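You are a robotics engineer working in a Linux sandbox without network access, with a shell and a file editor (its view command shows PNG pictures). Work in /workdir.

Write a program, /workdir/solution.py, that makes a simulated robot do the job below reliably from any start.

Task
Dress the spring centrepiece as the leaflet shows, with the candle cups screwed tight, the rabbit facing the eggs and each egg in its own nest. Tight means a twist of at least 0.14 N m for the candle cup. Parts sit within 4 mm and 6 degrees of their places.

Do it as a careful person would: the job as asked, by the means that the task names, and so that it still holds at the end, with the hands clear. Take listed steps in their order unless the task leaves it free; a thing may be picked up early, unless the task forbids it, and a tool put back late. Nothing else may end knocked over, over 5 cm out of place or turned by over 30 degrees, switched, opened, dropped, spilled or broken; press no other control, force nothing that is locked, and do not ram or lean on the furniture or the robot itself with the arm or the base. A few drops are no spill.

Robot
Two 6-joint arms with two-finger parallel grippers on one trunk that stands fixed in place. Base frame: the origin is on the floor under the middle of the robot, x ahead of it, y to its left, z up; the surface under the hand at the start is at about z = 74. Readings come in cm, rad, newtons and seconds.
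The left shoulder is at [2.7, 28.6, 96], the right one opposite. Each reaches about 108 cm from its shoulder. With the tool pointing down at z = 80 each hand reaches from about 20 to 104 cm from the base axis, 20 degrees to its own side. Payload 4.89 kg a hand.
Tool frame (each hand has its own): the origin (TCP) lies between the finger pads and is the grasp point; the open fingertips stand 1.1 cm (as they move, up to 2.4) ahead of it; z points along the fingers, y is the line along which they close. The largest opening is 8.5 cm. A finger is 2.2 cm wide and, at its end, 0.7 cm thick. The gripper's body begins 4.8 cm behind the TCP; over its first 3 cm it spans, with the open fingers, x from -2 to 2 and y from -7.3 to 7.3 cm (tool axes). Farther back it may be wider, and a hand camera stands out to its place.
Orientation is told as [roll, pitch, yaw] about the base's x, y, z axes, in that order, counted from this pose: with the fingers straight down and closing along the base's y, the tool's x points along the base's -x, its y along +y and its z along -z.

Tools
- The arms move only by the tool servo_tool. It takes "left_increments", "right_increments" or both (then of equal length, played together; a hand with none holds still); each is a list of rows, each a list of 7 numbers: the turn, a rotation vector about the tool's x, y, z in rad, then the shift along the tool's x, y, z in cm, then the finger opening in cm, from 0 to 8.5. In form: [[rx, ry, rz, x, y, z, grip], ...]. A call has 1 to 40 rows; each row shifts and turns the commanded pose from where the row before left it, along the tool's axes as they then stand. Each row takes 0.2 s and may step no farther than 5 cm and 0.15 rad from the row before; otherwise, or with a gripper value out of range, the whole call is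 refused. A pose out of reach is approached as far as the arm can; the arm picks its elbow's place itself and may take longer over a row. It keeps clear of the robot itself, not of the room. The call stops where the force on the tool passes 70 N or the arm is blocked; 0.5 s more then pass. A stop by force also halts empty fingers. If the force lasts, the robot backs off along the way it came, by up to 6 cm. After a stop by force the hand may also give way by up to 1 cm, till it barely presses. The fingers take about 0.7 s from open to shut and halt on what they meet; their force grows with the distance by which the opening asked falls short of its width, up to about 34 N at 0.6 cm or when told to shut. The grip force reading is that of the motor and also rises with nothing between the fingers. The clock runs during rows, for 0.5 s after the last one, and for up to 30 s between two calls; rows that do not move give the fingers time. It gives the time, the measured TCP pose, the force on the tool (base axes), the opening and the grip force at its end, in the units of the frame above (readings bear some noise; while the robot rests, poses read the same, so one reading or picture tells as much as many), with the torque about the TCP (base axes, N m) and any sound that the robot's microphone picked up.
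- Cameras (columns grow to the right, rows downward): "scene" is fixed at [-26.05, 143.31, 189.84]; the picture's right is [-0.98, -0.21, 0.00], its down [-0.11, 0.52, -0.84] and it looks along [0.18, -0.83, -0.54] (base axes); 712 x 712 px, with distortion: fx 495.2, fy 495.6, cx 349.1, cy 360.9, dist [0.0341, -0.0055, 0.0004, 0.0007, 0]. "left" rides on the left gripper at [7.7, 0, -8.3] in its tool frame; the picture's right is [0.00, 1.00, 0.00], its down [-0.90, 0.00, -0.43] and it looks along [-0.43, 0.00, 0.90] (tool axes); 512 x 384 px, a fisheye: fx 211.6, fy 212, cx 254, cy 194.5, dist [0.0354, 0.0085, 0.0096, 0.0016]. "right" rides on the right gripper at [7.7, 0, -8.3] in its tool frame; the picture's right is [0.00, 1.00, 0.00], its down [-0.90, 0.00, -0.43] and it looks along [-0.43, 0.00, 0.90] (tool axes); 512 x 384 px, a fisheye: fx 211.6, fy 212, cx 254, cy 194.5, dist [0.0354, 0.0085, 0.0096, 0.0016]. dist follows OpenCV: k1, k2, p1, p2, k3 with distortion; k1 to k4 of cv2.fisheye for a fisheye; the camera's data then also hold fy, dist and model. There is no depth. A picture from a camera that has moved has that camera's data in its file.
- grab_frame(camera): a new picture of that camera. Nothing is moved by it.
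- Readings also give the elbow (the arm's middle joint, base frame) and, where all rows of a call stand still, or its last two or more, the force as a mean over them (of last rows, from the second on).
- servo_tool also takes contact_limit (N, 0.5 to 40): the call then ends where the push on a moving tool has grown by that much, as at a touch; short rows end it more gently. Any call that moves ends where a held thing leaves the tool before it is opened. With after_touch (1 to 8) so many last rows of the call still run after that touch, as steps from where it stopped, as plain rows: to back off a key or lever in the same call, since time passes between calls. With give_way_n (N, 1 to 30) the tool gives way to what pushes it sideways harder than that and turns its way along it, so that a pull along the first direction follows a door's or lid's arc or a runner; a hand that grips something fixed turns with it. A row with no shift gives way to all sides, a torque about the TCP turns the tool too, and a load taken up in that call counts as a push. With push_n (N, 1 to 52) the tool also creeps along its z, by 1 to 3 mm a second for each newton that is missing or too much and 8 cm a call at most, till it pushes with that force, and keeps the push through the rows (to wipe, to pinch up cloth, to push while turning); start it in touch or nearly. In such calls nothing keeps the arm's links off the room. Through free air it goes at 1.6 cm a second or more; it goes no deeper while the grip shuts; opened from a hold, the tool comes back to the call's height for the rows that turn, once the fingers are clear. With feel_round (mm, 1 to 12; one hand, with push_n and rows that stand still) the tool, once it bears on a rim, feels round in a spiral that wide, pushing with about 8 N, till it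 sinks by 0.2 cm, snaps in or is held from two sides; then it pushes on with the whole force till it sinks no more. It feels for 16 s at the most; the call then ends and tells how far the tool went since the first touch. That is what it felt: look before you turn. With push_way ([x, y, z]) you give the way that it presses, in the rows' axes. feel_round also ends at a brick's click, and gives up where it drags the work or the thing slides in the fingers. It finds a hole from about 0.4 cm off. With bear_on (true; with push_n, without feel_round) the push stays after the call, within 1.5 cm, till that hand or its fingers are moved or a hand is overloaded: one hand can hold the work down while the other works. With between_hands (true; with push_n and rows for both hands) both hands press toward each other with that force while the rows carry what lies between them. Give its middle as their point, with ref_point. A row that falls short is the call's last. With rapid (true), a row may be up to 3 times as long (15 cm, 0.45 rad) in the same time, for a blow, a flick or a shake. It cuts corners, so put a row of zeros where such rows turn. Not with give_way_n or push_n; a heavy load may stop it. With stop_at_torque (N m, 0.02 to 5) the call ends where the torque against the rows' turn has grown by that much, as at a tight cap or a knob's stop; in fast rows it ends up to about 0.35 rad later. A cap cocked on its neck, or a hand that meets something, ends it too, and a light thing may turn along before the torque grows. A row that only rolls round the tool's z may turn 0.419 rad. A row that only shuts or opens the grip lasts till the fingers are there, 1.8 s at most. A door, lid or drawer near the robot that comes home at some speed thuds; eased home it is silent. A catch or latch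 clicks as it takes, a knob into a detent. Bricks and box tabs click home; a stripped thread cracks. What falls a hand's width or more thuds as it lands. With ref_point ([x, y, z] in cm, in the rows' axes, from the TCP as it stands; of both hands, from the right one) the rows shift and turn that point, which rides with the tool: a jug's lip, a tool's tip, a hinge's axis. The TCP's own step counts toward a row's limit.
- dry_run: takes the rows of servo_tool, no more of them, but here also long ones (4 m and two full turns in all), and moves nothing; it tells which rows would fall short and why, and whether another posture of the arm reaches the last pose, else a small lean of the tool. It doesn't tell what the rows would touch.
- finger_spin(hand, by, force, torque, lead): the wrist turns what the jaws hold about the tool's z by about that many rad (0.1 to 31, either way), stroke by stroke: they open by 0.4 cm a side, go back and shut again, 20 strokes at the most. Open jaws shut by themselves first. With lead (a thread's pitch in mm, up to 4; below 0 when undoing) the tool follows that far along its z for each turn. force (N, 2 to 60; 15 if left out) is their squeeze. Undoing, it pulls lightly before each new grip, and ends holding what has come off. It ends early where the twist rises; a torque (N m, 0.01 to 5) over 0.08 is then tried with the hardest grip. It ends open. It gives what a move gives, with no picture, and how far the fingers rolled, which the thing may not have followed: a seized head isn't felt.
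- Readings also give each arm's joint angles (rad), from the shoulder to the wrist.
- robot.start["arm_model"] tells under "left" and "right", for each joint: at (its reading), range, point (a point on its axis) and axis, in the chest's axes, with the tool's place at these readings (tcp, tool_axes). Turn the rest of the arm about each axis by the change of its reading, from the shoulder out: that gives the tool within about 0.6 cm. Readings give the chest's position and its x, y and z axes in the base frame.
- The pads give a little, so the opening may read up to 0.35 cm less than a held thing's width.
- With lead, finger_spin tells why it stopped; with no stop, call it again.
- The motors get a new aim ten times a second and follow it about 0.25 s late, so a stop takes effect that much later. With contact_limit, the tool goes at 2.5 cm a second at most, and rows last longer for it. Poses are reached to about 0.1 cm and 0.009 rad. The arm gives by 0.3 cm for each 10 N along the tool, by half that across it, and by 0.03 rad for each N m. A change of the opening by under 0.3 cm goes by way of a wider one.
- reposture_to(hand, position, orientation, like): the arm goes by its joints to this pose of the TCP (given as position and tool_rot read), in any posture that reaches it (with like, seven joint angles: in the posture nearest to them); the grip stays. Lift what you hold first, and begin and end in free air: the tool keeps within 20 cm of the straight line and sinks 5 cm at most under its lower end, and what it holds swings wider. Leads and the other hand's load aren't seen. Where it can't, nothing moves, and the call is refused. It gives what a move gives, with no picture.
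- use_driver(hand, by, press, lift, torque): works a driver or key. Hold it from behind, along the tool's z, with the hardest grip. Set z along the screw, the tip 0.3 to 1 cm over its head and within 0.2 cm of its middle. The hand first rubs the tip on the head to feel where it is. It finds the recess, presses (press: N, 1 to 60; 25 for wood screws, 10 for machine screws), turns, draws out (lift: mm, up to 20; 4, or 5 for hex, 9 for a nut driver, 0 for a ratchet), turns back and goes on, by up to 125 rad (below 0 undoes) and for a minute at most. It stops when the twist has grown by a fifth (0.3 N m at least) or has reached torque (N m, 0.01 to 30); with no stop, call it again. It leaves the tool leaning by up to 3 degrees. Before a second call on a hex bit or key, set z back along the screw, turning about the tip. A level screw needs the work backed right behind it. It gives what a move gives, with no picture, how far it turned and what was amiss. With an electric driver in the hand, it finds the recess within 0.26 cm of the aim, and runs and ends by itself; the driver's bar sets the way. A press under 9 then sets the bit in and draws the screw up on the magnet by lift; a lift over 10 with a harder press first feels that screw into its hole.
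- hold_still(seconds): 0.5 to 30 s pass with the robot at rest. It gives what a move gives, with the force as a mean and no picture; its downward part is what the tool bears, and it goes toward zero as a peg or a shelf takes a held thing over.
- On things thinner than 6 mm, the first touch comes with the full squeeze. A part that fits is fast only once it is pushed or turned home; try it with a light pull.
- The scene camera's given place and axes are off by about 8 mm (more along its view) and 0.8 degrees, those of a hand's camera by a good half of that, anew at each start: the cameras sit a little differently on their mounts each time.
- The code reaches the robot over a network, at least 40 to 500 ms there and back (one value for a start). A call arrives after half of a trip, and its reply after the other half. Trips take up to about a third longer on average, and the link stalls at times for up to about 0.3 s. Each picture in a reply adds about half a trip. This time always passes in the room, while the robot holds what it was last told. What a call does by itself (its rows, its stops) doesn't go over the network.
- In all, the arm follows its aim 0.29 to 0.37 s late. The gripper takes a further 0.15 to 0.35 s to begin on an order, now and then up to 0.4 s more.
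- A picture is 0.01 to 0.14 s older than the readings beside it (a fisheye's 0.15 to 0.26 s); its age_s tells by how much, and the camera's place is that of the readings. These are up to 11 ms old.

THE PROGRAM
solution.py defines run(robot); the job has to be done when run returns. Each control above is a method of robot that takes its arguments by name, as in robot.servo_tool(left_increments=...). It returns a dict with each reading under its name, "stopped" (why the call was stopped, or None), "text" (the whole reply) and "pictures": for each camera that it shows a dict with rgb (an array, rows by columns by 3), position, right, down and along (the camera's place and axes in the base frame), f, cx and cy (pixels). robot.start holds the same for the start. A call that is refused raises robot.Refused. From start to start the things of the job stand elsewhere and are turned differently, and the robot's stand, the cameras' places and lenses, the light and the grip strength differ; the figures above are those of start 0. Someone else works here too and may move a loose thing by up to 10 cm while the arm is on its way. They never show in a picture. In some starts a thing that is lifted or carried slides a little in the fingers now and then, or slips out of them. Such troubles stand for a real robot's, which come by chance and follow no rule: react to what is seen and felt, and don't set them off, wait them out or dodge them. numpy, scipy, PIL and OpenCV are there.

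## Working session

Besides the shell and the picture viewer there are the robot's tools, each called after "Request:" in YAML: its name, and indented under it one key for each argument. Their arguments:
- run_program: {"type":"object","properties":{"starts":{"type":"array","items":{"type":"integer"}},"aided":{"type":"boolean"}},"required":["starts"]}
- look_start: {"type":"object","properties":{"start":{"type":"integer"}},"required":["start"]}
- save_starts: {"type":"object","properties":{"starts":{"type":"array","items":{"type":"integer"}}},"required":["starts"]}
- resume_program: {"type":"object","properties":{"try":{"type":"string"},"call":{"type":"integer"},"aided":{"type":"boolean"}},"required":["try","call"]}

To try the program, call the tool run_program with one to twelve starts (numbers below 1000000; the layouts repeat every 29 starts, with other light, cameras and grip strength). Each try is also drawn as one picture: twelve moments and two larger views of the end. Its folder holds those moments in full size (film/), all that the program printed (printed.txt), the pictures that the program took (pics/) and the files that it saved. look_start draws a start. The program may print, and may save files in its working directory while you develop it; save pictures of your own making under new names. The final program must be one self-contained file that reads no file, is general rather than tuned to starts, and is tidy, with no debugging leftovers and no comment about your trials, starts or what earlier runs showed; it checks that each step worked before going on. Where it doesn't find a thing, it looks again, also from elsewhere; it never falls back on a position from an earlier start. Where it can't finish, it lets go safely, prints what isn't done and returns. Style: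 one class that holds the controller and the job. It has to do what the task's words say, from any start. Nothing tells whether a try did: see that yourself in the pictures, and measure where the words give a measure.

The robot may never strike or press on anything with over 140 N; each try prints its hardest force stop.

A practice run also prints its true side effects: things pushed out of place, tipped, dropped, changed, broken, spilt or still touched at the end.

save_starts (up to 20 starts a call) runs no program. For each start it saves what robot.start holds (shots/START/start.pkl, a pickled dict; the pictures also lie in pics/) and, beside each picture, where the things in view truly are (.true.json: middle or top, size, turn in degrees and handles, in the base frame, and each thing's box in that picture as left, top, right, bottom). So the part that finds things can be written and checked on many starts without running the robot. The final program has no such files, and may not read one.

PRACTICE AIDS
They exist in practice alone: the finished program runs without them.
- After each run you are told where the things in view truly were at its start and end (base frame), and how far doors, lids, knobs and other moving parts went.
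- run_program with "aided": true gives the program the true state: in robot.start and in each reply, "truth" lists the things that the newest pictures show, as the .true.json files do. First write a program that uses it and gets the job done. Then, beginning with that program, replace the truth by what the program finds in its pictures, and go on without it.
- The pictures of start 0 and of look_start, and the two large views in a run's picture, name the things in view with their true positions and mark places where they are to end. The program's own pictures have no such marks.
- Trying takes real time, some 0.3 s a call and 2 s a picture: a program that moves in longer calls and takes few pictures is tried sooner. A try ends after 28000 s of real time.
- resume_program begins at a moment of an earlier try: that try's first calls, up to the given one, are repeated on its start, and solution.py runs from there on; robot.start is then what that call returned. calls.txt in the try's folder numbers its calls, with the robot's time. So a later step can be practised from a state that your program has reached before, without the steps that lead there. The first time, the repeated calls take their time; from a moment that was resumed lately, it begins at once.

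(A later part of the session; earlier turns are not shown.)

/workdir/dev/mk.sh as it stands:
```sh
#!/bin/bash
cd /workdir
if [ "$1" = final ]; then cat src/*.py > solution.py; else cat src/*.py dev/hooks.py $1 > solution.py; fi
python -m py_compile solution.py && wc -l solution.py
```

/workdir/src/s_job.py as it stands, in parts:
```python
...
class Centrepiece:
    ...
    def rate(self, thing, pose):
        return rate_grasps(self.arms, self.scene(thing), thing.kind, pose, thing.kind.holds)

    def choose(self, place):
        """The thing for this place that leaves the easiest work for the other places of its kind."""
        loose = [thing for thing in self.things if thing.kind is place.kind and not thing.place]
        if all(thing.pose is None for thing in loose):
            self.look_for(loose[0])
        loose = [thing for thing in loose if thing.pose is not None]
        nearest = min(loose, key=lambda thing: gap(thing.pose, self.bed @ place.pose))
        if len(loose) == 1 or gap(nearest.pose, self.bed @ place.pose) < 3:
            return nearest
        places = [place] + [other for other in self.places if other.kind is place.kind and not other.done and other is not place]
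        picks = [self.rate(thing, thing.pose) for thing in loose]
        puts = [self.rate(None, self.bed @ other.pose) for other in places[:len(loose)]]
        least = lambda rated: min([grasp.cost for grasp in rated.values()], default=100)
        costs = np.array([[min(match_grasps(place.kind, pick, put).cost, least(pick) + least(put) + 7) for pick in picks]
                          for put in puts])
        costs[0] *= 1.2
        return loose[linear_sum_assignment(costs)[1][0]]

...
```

```bash
cd /workdir && sed -n 255,272p src/s_job.py && python - <<'E'
import re
p='src/s_job.py'; s=open(p).read()
s=s.replace("puts = [self.rate(None, self.bed @ other.pose) for other in places[:len(loose)]]","puts = [self.rate(nearest, self.bed @ other.pose) for other in places[:len(loose)]]")
open(p,'w').write(s)
E
dev/mk.sh
```

```text
        points = carried(thing.pose, thing.kind.cloud[::4])
        own = unit(point - (self.aim[holder] @ self.mounts[holder])[:3, 3])

        def drawback(pose):
            camera = pose @ self.mounts[hand]
            sight, distance = unit(point - camera[:3, 3]), np.linalg.norm(point - camera[:3, 3])
            return (2 * hidden(camera[:3, 3], points, blockers).mean() + 1.5 * (sight @ own) ** 2 + 0.03 * distance
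                    + 6 * (1 - sight @ camera[:3, 2]) + 0.006 * gap(pose, self.aim[hand]) + 0.15 * twist(pose, self.aim[hand]))

        for pose in sorted(poses, key=drawback)[:3]:
            corners = self.route(hand, pose, self.body(holder))
            if corners:
                return self.go(hand, corners, 3.5)

    def follow_bed(self, views):
        """Keep track of small shifts of the bed by the rings that are still in sight."""
        blockers, sightings = as_blockers(self.known()), []
        for view in views:
1572 solution.py
```

Request:
run_program:
  starts: [3,1]

```text
start 3: the program ran to its end; ended at 1160 s after 496 calls; force stops 0; side effects: none; picture: runs/015_start3/film.png
truly, at the start (base frame, cm): moss bed middle [73.7, -17.1, 76.0], turned -97.0 degrees; picket fence middle [70.2, 10.6, 78.7], turned -90.0 degrees; picket fence middle [75.7, 10.6, 78.7], turned -90.0 degrees; picket fence middle [81.2, 10.6, 78.7], turned -90.0 degrees; wooden carrot middle [64.5, -41.0, 78.5], turned -90.0 degrees; boxwood ball middle [89.4, -49.3, 75.8], turned -57.0 degrees; wooden carrot middle [69.7, -41.0, 78.5], turned -90.0 degrees; boxwood ball middle [71.2, -51.7, 76.4], turned 3.0 degrees; wooden carrot middle [74.9, -41.0, 78.5], turned -90.0 degrees; boxwood ball middle [64.9, -56.4, 75.8], turned -173.0 degrees; wooden carrot middle [80.1, -41.0, 78.5], turned -90.0 degrees; boxwood ball middle [55.4, -59.2, 75.8], turned 77.0 degrees; wooden egg middle [55.6, -37.4, 76.4], turned -1.0 degrees; wooden egg middle [57.5, -52.1, 76.4], turned 90.0 degrees; wooden egg middle [52.6, -46.1, 76.4], turned 45.0 degrees; wooden egg middle [56.2, -30.3, 76.4], turned -11.0 degrees
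truly, at the end (base frame, cm): moss bed middle [73.6, -17.0, 76.0], turned -97.0 degrees; picket fence middle [80.1, -28.8, 78.9], turned -97.0 degrees; picket fence middle [81.5, -17.9, 78.9], turned -97.0 degrees; picket fence middle [82.8, -7.0, 78.9], turned -97.0 degrees; wooden carrot middle [73.1, -4.7, 78.7], turned -82.0 degrees; boxwood ball middle [75.4, -32.4, 78.8], turned 46.0 degrees; wooden carrot middle [71.6, -10.5, 78.7], turned -81.0 degrees; boxwood ball middle [65.2, -31.0, 78.8], turned 103.0 degrees; wooden carrot middle [70.2, -22.8, 78.7], turned -82.0 degrees; boxwood ball middle [68.9, -1.4, 78.8], turned 128.0 degrees; wooden carrot middle [70.2, -28.9, 78.7], turned -66.0 degrees; boxwood ball middle [78.9, -2.6, 78.8], turned 114.0 degrees; wooden egg middle [68.3, -6.9, 78.1], turned 97.0 degrees; wooden egg middle [67.4, -13.1, 78.1], turned 143.0 degrees; wooden egg middle [66.8, -19.4, 78.1], turned 55.0 degrees; wooden egg middle [66.1, -25.5, 78.1], turned 71.0 degrees
The centrepiece is dressed.
[496 1160] cpu 168 mem 515

start 1: the program ran to its end; ended at 1194 s after 468 calls; force stops 0; side effects: none; picture: runs/015_start1/film.png
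truly, at the start (base frame, cm): moss bed middle [60.7, 3.9, 76.0], turned -92.0 degrees; picket fence middle [61.9, 34.1, 78.7], turned -83.0 degrees; picket fence middle [67.4, 34.8, 78.7], turned -83.0 degrees; picket fence middle [72.8, 35.4, 78.7], turned -83.0 degrees; wooden carrot middle [54.1, -19.8, 78.5], turned -100.0 degrees; boxwood ball middle [65.7, -40.6, 75.8], turned 141.0 degrees; wooden carrot middle [59.2, -20.7, 78.5], turned -100.0 degrees; boxwood ball middle [42.7, -18.9, 75.8], turned -15.0 degrees; wooden carrot middle [64.4, -21.6, 78.5], turned -100.0 degrees; boxwood ball middle [80.0, -28.0, 75.8], turned 113.0 degrees; wooden carrot middle [69.5, -22.5, 78.5], turned -100.0 degrees; boxwood ball middle [74.9, -20.3, 75.8], turned -172.0 degrees; wooden egg middle [44.6, -27.0, 76.4], turned 99.0 degrees; wooden egg middle [44.2, -1.7, 76.4], turned 167.0 degrees; wooden egg middle [50.7, -41.9, 76.4], turned -119.0 degrees; wooden egg middle [45.5, -8.2, 76.4], turned -89.0 degrees
truly, at the end (base frame, cm): moss bed middle [60.7, 3.9, 76.0], turned -92.0 degrees; picket fence middle [68.2, -7.4, 78.9], turned -92.0 degrees; picket fence middle [68.6, 3.6, 78.9], turned -91.0 degrees; picket fence middle [68.9, 14.7, 78.9], turned -91.0 degrees; wooden carrot middle [59.0, 16.1, 78.7], turned -71.0 degrees; boxwood ball middle [64.5, 18.7, 78.8], turned 118.0 degrees; wooden carrot middle [58.0, 10.2, 78.7], turned -117.0 degrees; boxwood ball middle [54.5, 19.0, 78.8], turned 103.0 degrees; wooden carrot middle [57.7, -2.3, 78.7], turned -102.0 degrees; boxwood ball middle [63.8, -11.1, 78.8], turned 105.0 degrees; wooden carrot middle [58.4, -8.2, 78.7], turned -87.0 degrees; boxwood ball middle [53.6, -10.8, 78.8], turned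 104.0 degrees; wooden egg middle [54.4, 13.5, 78.1], turned -173.0 degrees; wooden egg middle [54.1, 7.2, 78.1], turned -165.0 degrees; wooden egg middle [54.1, 1.0, 78.1], turned -106.0 degrees; wooden egg middle [53.8, -5.2, 78.1], turned -30.0 degrees
The centrepiece is dressed.
[468 1194] cpu 175 mem 530
```

```bash
cd /workdir; cat runs/015_start3/log.txt | cut -c1-230
```

```text
[50 73] bed [ 73.69 -17.08  74.03] -6.96 missing [] cpu 46
[50 73] PLAN candle cup [ 56.65 -23.94  74.03] lean 0 right  [ 2.4  -7.8   3.33] cost 0.9 tilt 0 0 room 2.0 2.0 cpu 48
[53 107]   near 0.71 [-0.01 -0.01 -0.  ] [-0.  0.  0.] 
[56 116]   width 4.98 4.98
[61 125]   held 0.66/0.9 [ 0.03  0.04 -0.11] [ 1.   3.4 -0. ] bed [-0.01  0.01] outline 0.49/1.4 [0.12 0.19]
[62 130]    servo_tool right {'contact_limit': 4} stopped in row 9 (right hand): the force on the tool changed by as much as was asked; the commanded pose now lies on the row's line, as far along as the tool got [-0.6, 0.0, 0.2] 4
[62 130]   lower FAILED [ 0.14 -0.    0.69] [-0.6, 0.0, 0.2]
[66 133]   held 0.68/0.8 [ 0.01 -0.01  0.04] [-0. -0. -0.] bed [ 0.02 -0.  ] outline 0.49/1.4 [0.1  0.16]
[67 139]    servo_tool right {'contact_limit': 4} stopped in row 11 (right hand): the force on the tool changed by as much as was asked; the commanded pose now lies on the row's line, as far along as the tool got [1.5, 3.8, -0.7] 
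[67 139]   lower True [-0.1  -0.01 -0.05] [1.5, 3.8, -0.7]
[72 143]   inspect True 0.61/1.9 [-0.07 -0.03 -0.06] [ 4.  -0.4  0. ]
[75 217]    finger_spin right {'hand': 'right', 'by': 24, 'force': 15, 'torque': 0.2, 'lead': 1.2} None [-0.6, 0.8, -0.7] 7.44 18.5 [ 75.1  -25.16  80.1 ] 
[76 240]    finger_spin right {'hand': 'right', 'by': 24, 'force': 15, 'torque': 0.2, 'lead': 1.2} the twist at the wrist rose to the torque asked for [-0.2, 0.7, -0.3] 7.44 0.0 [ 75.09 -25.16  80.14] 
[80 243]   inspect True 0.57/1.9 [-0.08 -0.05 -0.  ] [ 3.2 -1.1  0. ]
[80 243] PLAN candle cup [54.11  9.31 74.03] lean 0 right  [2.4  7.8  3.33] cost 1.0 tilt 0 0 room 2.0 2.0 cpu 57
[84 252]   near 0.62 [-0.02  0.01 -0.  ] [ 0. -0. -0.] 
[87 261]   width 5.0 5.0
[93 271]   held 0.70/0.9 [-0.03 -0.04  0.04] [5.2 1.4 0.1] bed [-0.02 -0.02] outline 0.60/1.3 [-0.06 -0.17]
[94 275]    servo_tool right {'contact_limit': 4} stopped in row 9 (right hand): the force on the tool changed by as much as was asked; the commanded pose now lies on the row's line, as far along as the tool got [-1.2, 2.4, -0.1] 
[94 275]   lower FAILED [-0.15 -0.    0.7 ] [-1.2, 2.4, -0.1]
[98 277]   held 0.71/0.9 [-0.   -0.01  0.01] [-0. -0.  0.] bed [-0.02 -0.  ] outline 0.58/1.4 [-0.06 -0.19]
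[99 282]    servo_tool right {'contact_limit': 4} stopped in row 9 (right hand): the force on the tool changed by as much as was asked; the commanded pose now lies on the row's line, as far along as the tool got [0.3, 0.5, 0.7] 5.
[100 287]    servo_tool right {'push_n': 8, 'feel_round': 3} stopped in row 4 (right hand): it sank and bears again, or is held from two sides; the commanded pose is now the measured one [-0.1, -0.5, 1.6] 5.0  [76.88 -9.46 80.41] 
[100 287]   lower True [-0.16  0.05  0.11] [-0.1, -0.5, 1.6]
[105 292]   inspect True 0.60/1.9 [-0.05  0.1  -0.05] [ 1.2 -1.   0. ]
[108 366]    finger_spin right {'hand': 'right', 'by': 24, 'force': 15, 'torque': 0.2, 'lead': 1.2} None [0.3, -0.6, 0.3] 7.46 18.151 [76.96 -9.58 80.01] 
[109 391]    finger_spin right {'hand': 'right', 'by': 24, 'force': 15, 'torque': 0.2, 'lead': 1.2} the twist at the wrist rose to the torque asked for [-0.3, 0.1, 0.1] 7.37 0.506 [76.98 -9.58 80.05] 
[113 394]   inspect True 0.59/1.9 [-0.03  0.09 -0.02] [ 0.8 -4.  -0. ]
[113 394] PLAN fence [70.11 10.56 75.03] lean 1 right  [  7.88 -11.     1.2 ] cost 1.4 tilt 1 0 room 2.0 1.8 cpu 67
[117 401]   near 0.90 [0.01 0.04 0.  ] [ 0.1 -0.3  0.1] 
[120 409]   width 0.8 0.8
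[125 420]   held 0.81/1.0 [-0.02  0.04 -0.07] [-0. -0.  0.] bed [-0.03  0.07] outline 0.42/1.1 [0.01 0.24]
[126 425]    servo_tool right {'contact_limit': 4} stopped in row 14 (right hand): the force on the tool changed by as much as was asked; the commanded pose now lies on the row's line, as far along as the tool got [1.5, -0.5, 0.5]
[126 425]   lower True [-0.03  0.07 -0.06] [1.5, -0.5, 0.5]
[131 429]   inspect True 0.83/1.8 [-0.03  0.12  0.03] [ 0.7  1.2 -0.1]
[131 429] PLAN fence [75.66 10.54 75.03] lean 0 right  [7.88 0.   1.2 ] cost 1.6 tilt 0 0 room 2.0 2.0 cpu 70
[135 440]   near 0.93 [-0.01  0.05 -0.  ] [-0.2  0.1  0.1] 
[138 448]   width 0.8 0.8
[143 459]   held 0.73/1.2 [-0.03 -0.04 -0.43] [0. 0. 0.] bed [-0.    0.03] outline 0.58/1.2 [ 0.06 -0.24]
[144 463]    servo_tool right {'contact_limit': 4} stopped in row 8 (right hand): the force on the tool changed by as much as was asked; the commanded pose now lies on the row's line, as far along as the tool got [-0.4, 0.5, 0.2] 
[144 463]   lower FAILED [0.03 0.03 1.5 ] [-0.4, 0.5, 0.2]
[148 466]   held 0.74/1.3 [-0.    0.01 -0.19] [-0.  0.  0.] bed [-0.    0.01] outline 0.56/1.2 [ 0.03 -0.24]
[149 470]    servo_tool right {'contact_limit': 4} stopped in row 9 (right hand): the force on the tool changed by as much as was asked; the commanded pose now lies on the row's line, as far along as the tool got [0.2, 0.1, -0.2] 
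[150 473]    servo_tool right {'push_n': 8, 'feel_round': 3} stopped in row 4 (right hand): it sank and bears again, or is held from two sides; the commanded pose is now the measured one [0.2, -0.9, 0.7] 0.8  [ 81.46 -18.13  82.86
[150 473]   lower True [ 0.02 -0.05 -0.1 ] [0.2, -0.9, 0.7]
[155 477]   inspect True 0.82/1.8 [-0.05  0.    0.03] [0.4 1.  0. ]
[155 477] PLAN fence [81.11 10.51 75.03] lean 1 right  [ 7.88 11.    1.2 ] cost 2.0 tilt 15 15 room 2.0 1.8 cpu 77
[159 484]   near 0.94 [0.03 0.02 0.  ] [-0.1 -0.5 -0.1] 
[162 492]   width 0.79 0.79
[167 499]   held 0.81/1.1 [-0.03 -0.03 -0.13] [-0.  0. -0.] bed [ 0.01 -0.03] outline 0.63/1.2 [ 0.01 -0.21]
[168 503]    servo_tool right {'contact_limit': 4} stopped in row 11 (right hand): the force on the tool changed by as much as was asked; the commanded pose now lies on the row's line, as far along as the tool got [-0.3, -1.1, -0.
[168 503]   lower FAILED [0.02 0.02 1.31] [-0.3, -1.1, -0.8]
[172 506]   held 0.79/1.1 [0.   0.03 0.01] [-0.  0. -0.] bed [-0.03 -0.01] outline 0.62/1.2 [ 0.03 -0.2 ]
[173 511]    servo_tool right {'contact_limit': 4} stopped in row 14 (right hand): the force on the tool changed by as much as was asked; the commanded pose now lies on the row's line, as far along as the tool got [3.0, 0.3, -1.1]
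[173 511]   lower True [-0.02 -0.08  0.2 ] [3.0, 0.3, -1.1]
[178 516]   inspect True 0.82/1.7 [-0.07  0.03  0.03] [0.9 1.5 0. ]
[178 516] PLAN rabbit [54.83 21.98 74.03] lean 0 left  [2.18 0.   1.9 ] cost 1.5 tilt 15 15 room 2.0 2.0 cpu 82
[181 521]   near 0.77 [0.03 0.03 0.  ] [ 0.   0.  -0.2] 
[184 529]   width 3.34 3.34
[190 543]   held 0.70/1.0 [-0.   -0.02 -0.03] [-0.4  2.6  2.2] bed [0.05 0.01] outline 0.55/1.5 [0.02 0.  ]
[191 548]    servo_tool left {'contact_limit': 4} stopped in row 11 (left hand): the force on the tool changed by as much as was asked; the commanded pose now lies on the row's line, as far along as the tool got [-1.4, -0.2, 0.2] 
[191 548]   lower True [-0.12 -0.11  0.26] [-1.4, -0.2, 0.2]
[196 552]   inspect True 0.66/1.5 [-0.12 -0.04  0.15] [-0.2 -0.7 -0. ]
[196 552] PLAN carrot [ 64.49 -40.99  74.83] lean 0 right  [-2.  12.2  1. ] cost 0.9 tilt 0 0 room 2.0 1.3 cpu 91
[200 566]   near 0.79 [0.   0.02 0.  ] [-0.   0.2  0. ] 
[203 574]   width 1.74 1.74
[209 588]   held 0.69/0.9 [-0.    0.03  0.08] [2.1 0.3 0. ] bed [-0.01  0.02] outline 0.56/1.3 [ 0.14 -0.19]
[210 594]    servo_tool right {'contact_limit': 4} stopped in row 15 (right hand): the force on the tool changed by as much as was asked; the commanded pose now lies on the row's line, as far along as the tool got [-0.4, -0.4, 0.2
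[210 594]   lower True [-0.03 -0.1   0.07] [-0.4, -0.4, 0.2]
[215 598]   inspect True 0.67/1.6 [-0.08 -0.06  0.01] [-0.3 -0.4  0. ]
[215 598] PLAN carrot [ 69.74 -41.05  74.83] lean 0 right  [-2.81  6.25  1.  ] cost 0.9 tilt 0 0 room 2.0 1.5 cpu 97
[218 608]   near 0.76 [-0.03  0.03 -0.  ] [-0.  -0.2 -0. ] 
[221 615]   width 1.76 1.76
[226 623]   held 0.63/0.9 [-0.16 -0.03  0.06] [-0.4 -1.1 -0. ] bed [0.02 0.  ] outline 0.58/1.5 [ 0.1  -0.16]
[227 628]    servo_tool right {'contact_limit': 4} stopped in row 15 (right hand): the force on the tool changed by as much as was asked; the commanded pose now lies on the row's line, as far along as the tool got [-2.7, 0.2, -0.7
[227 628]   lower True [0.05 0.03 0.22] [-2.7, 0.2, -0.7]
[232 633]   inspect True 0.65/1.5 [-0.12 -0.03  0.17] [ 0.3  1.4 -0. ]
[232 633] PLAN carrot [ 74.91 -41.04  74.83] lean 0 right  [-2.81 -6.25  1.  ] cost 0.9 tilt 0 0 room 2.0 1.5 cpu 103
[235 641]   near 0.75 [0.01 0.04 0.  ] [ 0.1 -0.1 -0. ] 
[238 648]   width 1.77 1.77
[243 655]   held 0.67/0.9 [ 0.03 -0.   -0.08] [-2.6  2.   0. ] bed [-0.02  0.01] outline 0.54/1.1 [0.15 0.03]
[244 660]   lower True [ 0.09  0.02 -0.09] [0.3, -0.9, 2.4]
[249 664]   inspect True 0.65/1.6 [-0.    0.02  0.09] [-0.1  2.  -0. ]
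[249 664] PLAN carrot [ 80.07 -41.02  74.83] lean 0 right  [ -2.  -12.2   1. ] cost 0.9 tilt 0 0 room 2.0 1.5 cpu 107
[252 670]   near 0.79 [0.02 0.04 0.  ] [-0.1  0.1 -0. ] 
[255 678]   width 1.76 1.76
[260 683]   held 0.56/0.9 [ 0.02  0.02 -0.01] [1.  1.1 0. ] bed [-0.03 -0.  ] outline 0.62/1.0 [0.26 0.24]
[261 688]    servo_tool right {'contact_limit': 4} stopped in row 14 (right hand): the force on the tool changed by as much as was asked; the commanded pose now lies on the row's line, as far along as the tool got [0.1, -0.9, 0.0]
[261 688]   lower True [-0.08  0.07  0.06] [0.1, -0.9, 0.0]
[266 693]   inspect True 0.60/1.5 [-0.08  0.01 -0.06] [0.6 0.2 0. ]
[266 693] PLAN boxwood ball [ 51.7  -58.46  75.52] lean 88 right  [ 3.49 14.9   1.  ] cost 3.6 tilt 43 45 room 1.0 1.4 cpu 112
[269 701]   near 0.80 [-0.01  0.    0.15] [-0.3 -1.6 -0.2] 
[272 709]   width 3.54 3.54
[279 726]   held 0.56/1.0 [-0.07 -0.01  0.06] [-1.1  2.6  0. ] bed [0. 0.] outline 0.57/0.8 [-0.15 -0.18]
[280 731]    servo_tool right {'contact_limit': 4} stopped in row 11 (right hand): the force on the tool changed by as much as was asked; the commanded pose now lies on the row's line, as far along as the tool got [0.0, -0.9, 1.5]
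[280 731]   lower FAILED [-0.05 -0.02  1.6 ] [0.0, -0.9, 1.5]
[284 734]   held 0.55/1.0 [-0.15 -0.07 -0.  ] [ 0. -0.  0.] bed [0. 0.] outline 0.56/0.8 [-0.1  -0.17]
[285 739]    servo_tool right {'contact_limit': 4} stopped in row 10 (right hand): the force on the tool changed by as much as was asked; the commanded pose now lies on the row's line, as far along as the tool got [0.0, 0.7, 1.2] 
[286 745]    servo_tool right {'push_n': 8, 'feel_round': 3} stopped in row 4 (right hand): it sank and bears again, or is held from two sides; the commanded pose is now the measured one [-0.8, 0.2, 1.6] 3.54  [78.1  -2.98 81.79] 
[286 745]   lower True [-0.12 -0.12  0.04] [-0.8, 0.2, 1.6]
[291 749]   inspect True 0.64/1.3 [ 0.03 -0.03  0.09] [ 1.   0.3 -0. ]
[291 749] PLAN boxwood ball [ 92.6  -47.21  75.44] lean 86 right  [  3.49 -14.9    1.  ] cost 3.6 tilt 41 45 room 1.3 1.4 cpu 122
[294 761]   near 0.85 [-0.05 -0.04  0.11] [-0.1  0.2  0.5] 
[297 770]   width 3.51 3.51
[302 780]   held 0.78/0.4 [-0.28  0.22  0.08] [-1.6 -1.7  0. ] bed [0. 0.] outline 0.44/1.0 [-0.   -0.02]
[303 784]    servo_tool right {'contact_limit': 4} stopped in row 10 (right hand): the force on the tool changed by as much as was asked; the commanded pose now lies on the row's line, as far along as the tool got [-0.1, 0.1, 0.8]
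[303 784]   lower FAILED [0.01 0.02 1.73] [-0.1, 0.1, 0.8]
[307 786]   held 0.80/0.5 [-0.07  0.06  0.02] [-0.5 -1.1 -0. ] bed [0. 0.] outline 0.43/1.1 [-0.01  0.01]
[308 791]    servo_tool right {'contact_limit': 4} stopped in row 11 (right hand): the force on the tool changed by as much as was asked; the commanded pose now lies on the row's line, as far along as the tool got [1.0, -0.5, 0.5]
[309 801]    servo_tool right {'push_n': 8, 'feel_round': 3} stopped in row 4 (right hand): it sank and bears again, or is held from two sides; the commanded pose is now the measured one [-0.3, 0.5, 0.2] 3.51  [ 74.74 -32.01  82. 
[309 801]   lower True [-0.12  0.01  0.12] [-0.3, 0.5, 0.2]
[314 806]   inspect True 0.80/0.5 [-0.09 -0.11  0.15] [ 0.  -0.2 -0. ]
[314 806] PLAN boxwood ball [ 65.49 -60.17  75.43] lean 87 right  [-6.6 14.9  1. ] cost 3.6 tilt 32 55 room 1.2 1.6 cpu 130
[317 816]   near 0.81 [-0.04  0.04  0.09] [-1.8 -0.2 -0.6] 
[320 823]   width 3.53 3.53
[325 834]   held 0.55/1.5 [ 0.09  0.02 -0.06] [-1.8  3.7  0. ] bed [0. 0.] outline 0.69/0.9 [ 0.1  -0.19]
[326 838]    servo_tool right {'contact_limit': 4} stopped in row 10 (right hand): the force on the tool changed by as much as was asked; the commanded pose now lies on the row's line, as far along as the tool got [0.0, 0.2, 0.7] 
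[326 838]   lower FAILED [0.08 0.08 1.78] [0.0, 0.2, 0.7]
[330 841]   held 0.55/1.4 [-0.06 -0.05  0.01] [-0. -0.  0.] bed [0. 0.] outline 0.70/0.9 [ 0.1 -0.2]
[331 845]    servo_tool right {'contact_limit': 4} stopped in row 10 (right hand): the force on the tool changed by as much as was asked; the commanded pose now lies on the row's line, as far along as the tool got [-0.2, 0.0, -1.0
[332 849]    servo_tool right {'push_n': 8, 'feel_round': 3} stopped in row 4 (right hand): it sank and bears again, or is held from two sides; the commanded pose is now the measured one [-0.6, 0.3, 0.4] 3.53  [67.88 -2.21 81.53] 
[332 849]   lower True [-0.12 -0.19  0.01] [-0.6, 0.3, 0.4]
[337 854]   inspect True 0.65/1.6 [0.09 0.03 0.02] [-1.3 -0.2 -0. ]
[337 854] PLAN boxwood ball [ 71.02 -48.04  77.29] lean 104 right  [ -6.6 -14.9   1. ] cost 4.1 tilt 49 55 room 1.4 2.0 cpu 137
[340 864]   near 0.75 [-0.02 -0.06  0.2 ] [-4.2 -0.3  0.2] 
[343 872]   width 3.53 3.53
[348 883]   held 0.58/1.2 [ 0.08  0.05 -0.05] [-0.2  1.9 -0. ] bed [0. 0.] outline 0.66/1.0 [0.16 0.23]
[349 887]    servo_tool right {'contact_limit': 4} stopped in row 10 (right hand): the force on the tool changed by as much as was asked; the commanded pose now lies on the row's line, as far along as the tool got [0.8, 0.0, 0.5] 
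[349 887]   lower FAILED [-0.01 -0.07  1.69] [0.8, 0.0, 0.5]
[353 889]   held 0.63/1.2 [-0.05 -0.01 -0.02] [0. 0. 0.] bed [0. 0.] outline 0.63/1.0 [0.19 0.21]
[354 894]    servo_tool right {'contact_limit': 4} stopped in row 14 (right hand): the force on the tool changed by as much as was asked; the commanded pose now lies on the row's line, as far along as the tool got [1.1, 0.3, 0.6] 
[354 894]   lower True [ 0.05  0.04 -0.  ] [1.1, 0.3, 0.6]
[359 899]   inspect True 0.65/1.6 [-0.1   0.04  0.04] [-0.5 -0.4  0. ]
[359 899] PLAN green egg [ 56.16 -30.31  74.03] lean 0 right  [-6.6  -9.39  1.7 ] cost 1.2 tilt 0 0 room 2.0 1.0 cpu 142
[362 904]   near 0.93 [-0.01 -0.01  0.  ] [-0.  0.  0.] 
[365 912]   width 3.35 3.35
[371 923]   held 0.49/1.2 [-0.01  0.14 -0.16] [-6.2  1.1 -0. ] bed [0. 0.] outline 0.63/0.7 [0.28 0.24]
[372 928]    servo_tool right {'contact_limit': 4} stopped in row 12 (right hand): the force on the tool changed by as much as was asked; the commanded pose now lies on the row's line, as far along as the tool got [-0.3, 0.3, 0.5]
[372 928]   lower True [ 0.14 -0.07 -0.11] [-0.3, 0.3, 0.5]
[377 933]   inspect True 0.71/1.4 [ 0.14 -0.1   0.11] [ 0.   0.9 -0. ]
[377 933] PLAN yellow egg [ 52.61 -46.07  74.03] lean 0 right  [-6.6  -3.12  1.7 ] cost 0.8 tilt 0 0 room 2.0 1.2 cpu 146
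[390 960] SEARCH yellow egg [ 52.61 -46.07  76.23] (array([ 59.23, -44.73,  76.23]), 0)
[390 960]   near 0.46 [6.63 1.34 0.  ] [0. 0. 0.] AGAIN
[390 960] PLAN yellow egg [ 59.23 -44.73  74.03] lean 0 right  [-6.6  -3.12  1.7 ] cost 0.9 tilt 0 0 room 2.0 1.2 cpu 149
[393 968]   near 0.88 [-0.01  0.   -0.  ] [ 0. -0. -0.] 
[396 976]   width 3.41 3.41
[402 987]   held 0.61/0.9 [ 0.03  0.   -0.09] [-0.  0.  0.] bed [0. 0.] outline 0.68/1.0 [ 0.16 -0.2 ]
[403 992]   lower True [ 0.17 -0.06 -0.1 ] [1.0, 0.0, 0.1]
[408 996]   inspect True 0.65/1.5 [ 0.18 -0.13 -0.05] [0.  3.2 0. ]
[408 996] PLAN blue egg [ 57.46 -52.14  74.03] lean 0 right  [-6.6   3.12  1.7 ] cost 0.9 tilt 0 0 room 2.0 1.2 cpu 152
[411 1002]   near 0.95 [ 0.    0.02 -0.  ] [ 0. -0.  0.] 
[414 1010]   width 3.41 3.41
[420 1023]   held 0.77/1.0 [ 0.03  0.03 -0.05] [-0.  0.  0.] bed [0. 0.] outline 0.69/1.0 [ 0.21 -0.15]
[421 1028]    servo_tool right {'contact_limit': 4} stopped in row 12 (right hand): the force on the tool changed by as much as was asked; the commanded pose now lies on the row's line, as far along as the tool got [-0.5, 0.5, 0.8
[421 1028]   lower True [-0.07  0.09 -0.06] [-0.5, 0.5, 0.8]
[426 1032]   inspect True 0.82/1.4 [-0.12  0.    0.16] [-1.5  1.1  0. ]
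[426 1032] PLAN pink egg [ 55.54 -37.45  74.03] lean 0 right  [-6.6   9.39  1.7 ] cost 1.2 tilt 0 0 room 2.0 1.0 cpu 155
[429 1037]   near 0.97 [0.   0.01 0.  ] [0. 0. 0.] 
[432 1044]   width 3.31 3.31
[438 1054]   held 0.62/0.9 [-0.04  0.05 -0.04] [-0.  0.  0.] bed [0. 0.] outline 0.75/0.6 [ 0.13 -0.22]
[439 1059]    servo_tool right {'contact_limit': 4} stopped in row 12 (right hand): the force on the tool changed by as much as was asked; the commanded pose now lies on the row's line, as far along as the tool got [-0.3, 0.5, 0.4
[439 1059]   lower True [ 0.1  -0.04 -0.06] [-0.3, 0.5, 0.4]
[444 1063]   inspect True 0.64/1.3 [ 0.09 -0.05  0.08] [-0.1  1.8  0. ]
[444 1063] PLAN short candle [56.26  0.55 74.03] lean 0 right  [ 2.4  -7.8   4.67] cost 0.9 tilt 0 0 room 2.0 1.4 cpu 158
[447 1068]   near 0.80 [-0.01 -0.03 -0.  ] [ 0. -0. -0.] 
[450 1076]   width 4.0 4.0
[455 1086]   held 0.64/0.8 [ 0.29  0.03 -0.36] [-0.9  5.4 -0. ] bed [0. 0.] outline 0.41/1.1 [0.19 0.18]
[456 1088]    servo_tool right {'contact_limit': 4} stopped in row 4 (right hand): the force on the tool changed by as much as was asked; the commanded pose now lies on the row's line, as far along as the tool got [-2.2, 0.2, 0.2]
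[456 1088]   lower FAILED [-0.15 -0.03  2.2 ] [-2.2, 0.2, 0.2]
[460 1090]   held 0.56/0.9 [ 0.11  0.02 -0.36] [-0. -0.  0.] bed [0. 0.] outline 0.42/1.1 [0.18 0.16]
[461 1094]    servo_tool right {'contact_limit': 4} stopped in row 5 (right hand): the force on the tool changed by as much as was asked; the commanded pose now lies on the row's line, as far along as the tool got [-1.5, -1.1, -1.
[461 1094]   lower FAILED [-0.05 -0.01  2.49] [-1.5, -1.1, -1.2]
[465 1096]   held 0.84/1.0 [-0.   -0.04 -1.53] [ 1.5 -4.8  0. ] bed [0. 0.] outline 0.42/1.1 [0.16 0.16]
[470 1102]   held 0.82/1.2 [-0.12  0.05  0.02] [-0.9 -1.3  0. ] bed [0. 0.] outline 0.41/1.1 [0.2  0.19]
[471 1106]    servo_tool right {'contact_limit': 4} stopped in row 13 (right hand): the force on the tool changed by as much as was asked; the commanded pose now lies on the row's line, as far along as the tool got [0.4, -0.6, 0.1
[471 1106]   lower True [ 0.02 -0.01  0.05] [0.4, -0.6, 0.1]
[476 1111]   inspect True 0.77/1.3 [-0.01 -0.02  0.04] [-0.3 -1.8 -0. ]
[476 1111] PLAN tall candle [75.28 25.89 74.03] lean 0 left  [2.4  7.8  4.67] cost 1.3 tilt 15 15 room 2.0 2.0 cpu 165
[479 1119]   near 0.81 [-0.03  0.05 -0.  ] [-0. -0. -0.] 
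[482 1127]   width 3.97 3.97
[488 1141]   held 0.89/1.0 [ 0.04 -0.02  0.08] [-0.  0. -0.] bed [0. 0.] outline 0.41/0.9 [ 0.06 -0.18]
[489 1146]    servo_tool left {'contact_limit': 4} stopped in row 13 (left hand): the force on the tool changed by as much as was asked; the commanded pose now lies on the row's line, as far along as the tool got [0.3, 0.9, 0.2] 3
[489 1146]   lower True [ 0.   -0.08  0.24] [0.3, 0.9, 0.2]
[494 1150]   inspect True 0.91/1.5 [ 0.02 -0.13  0.03] [-0.2  0.   0. ]
```

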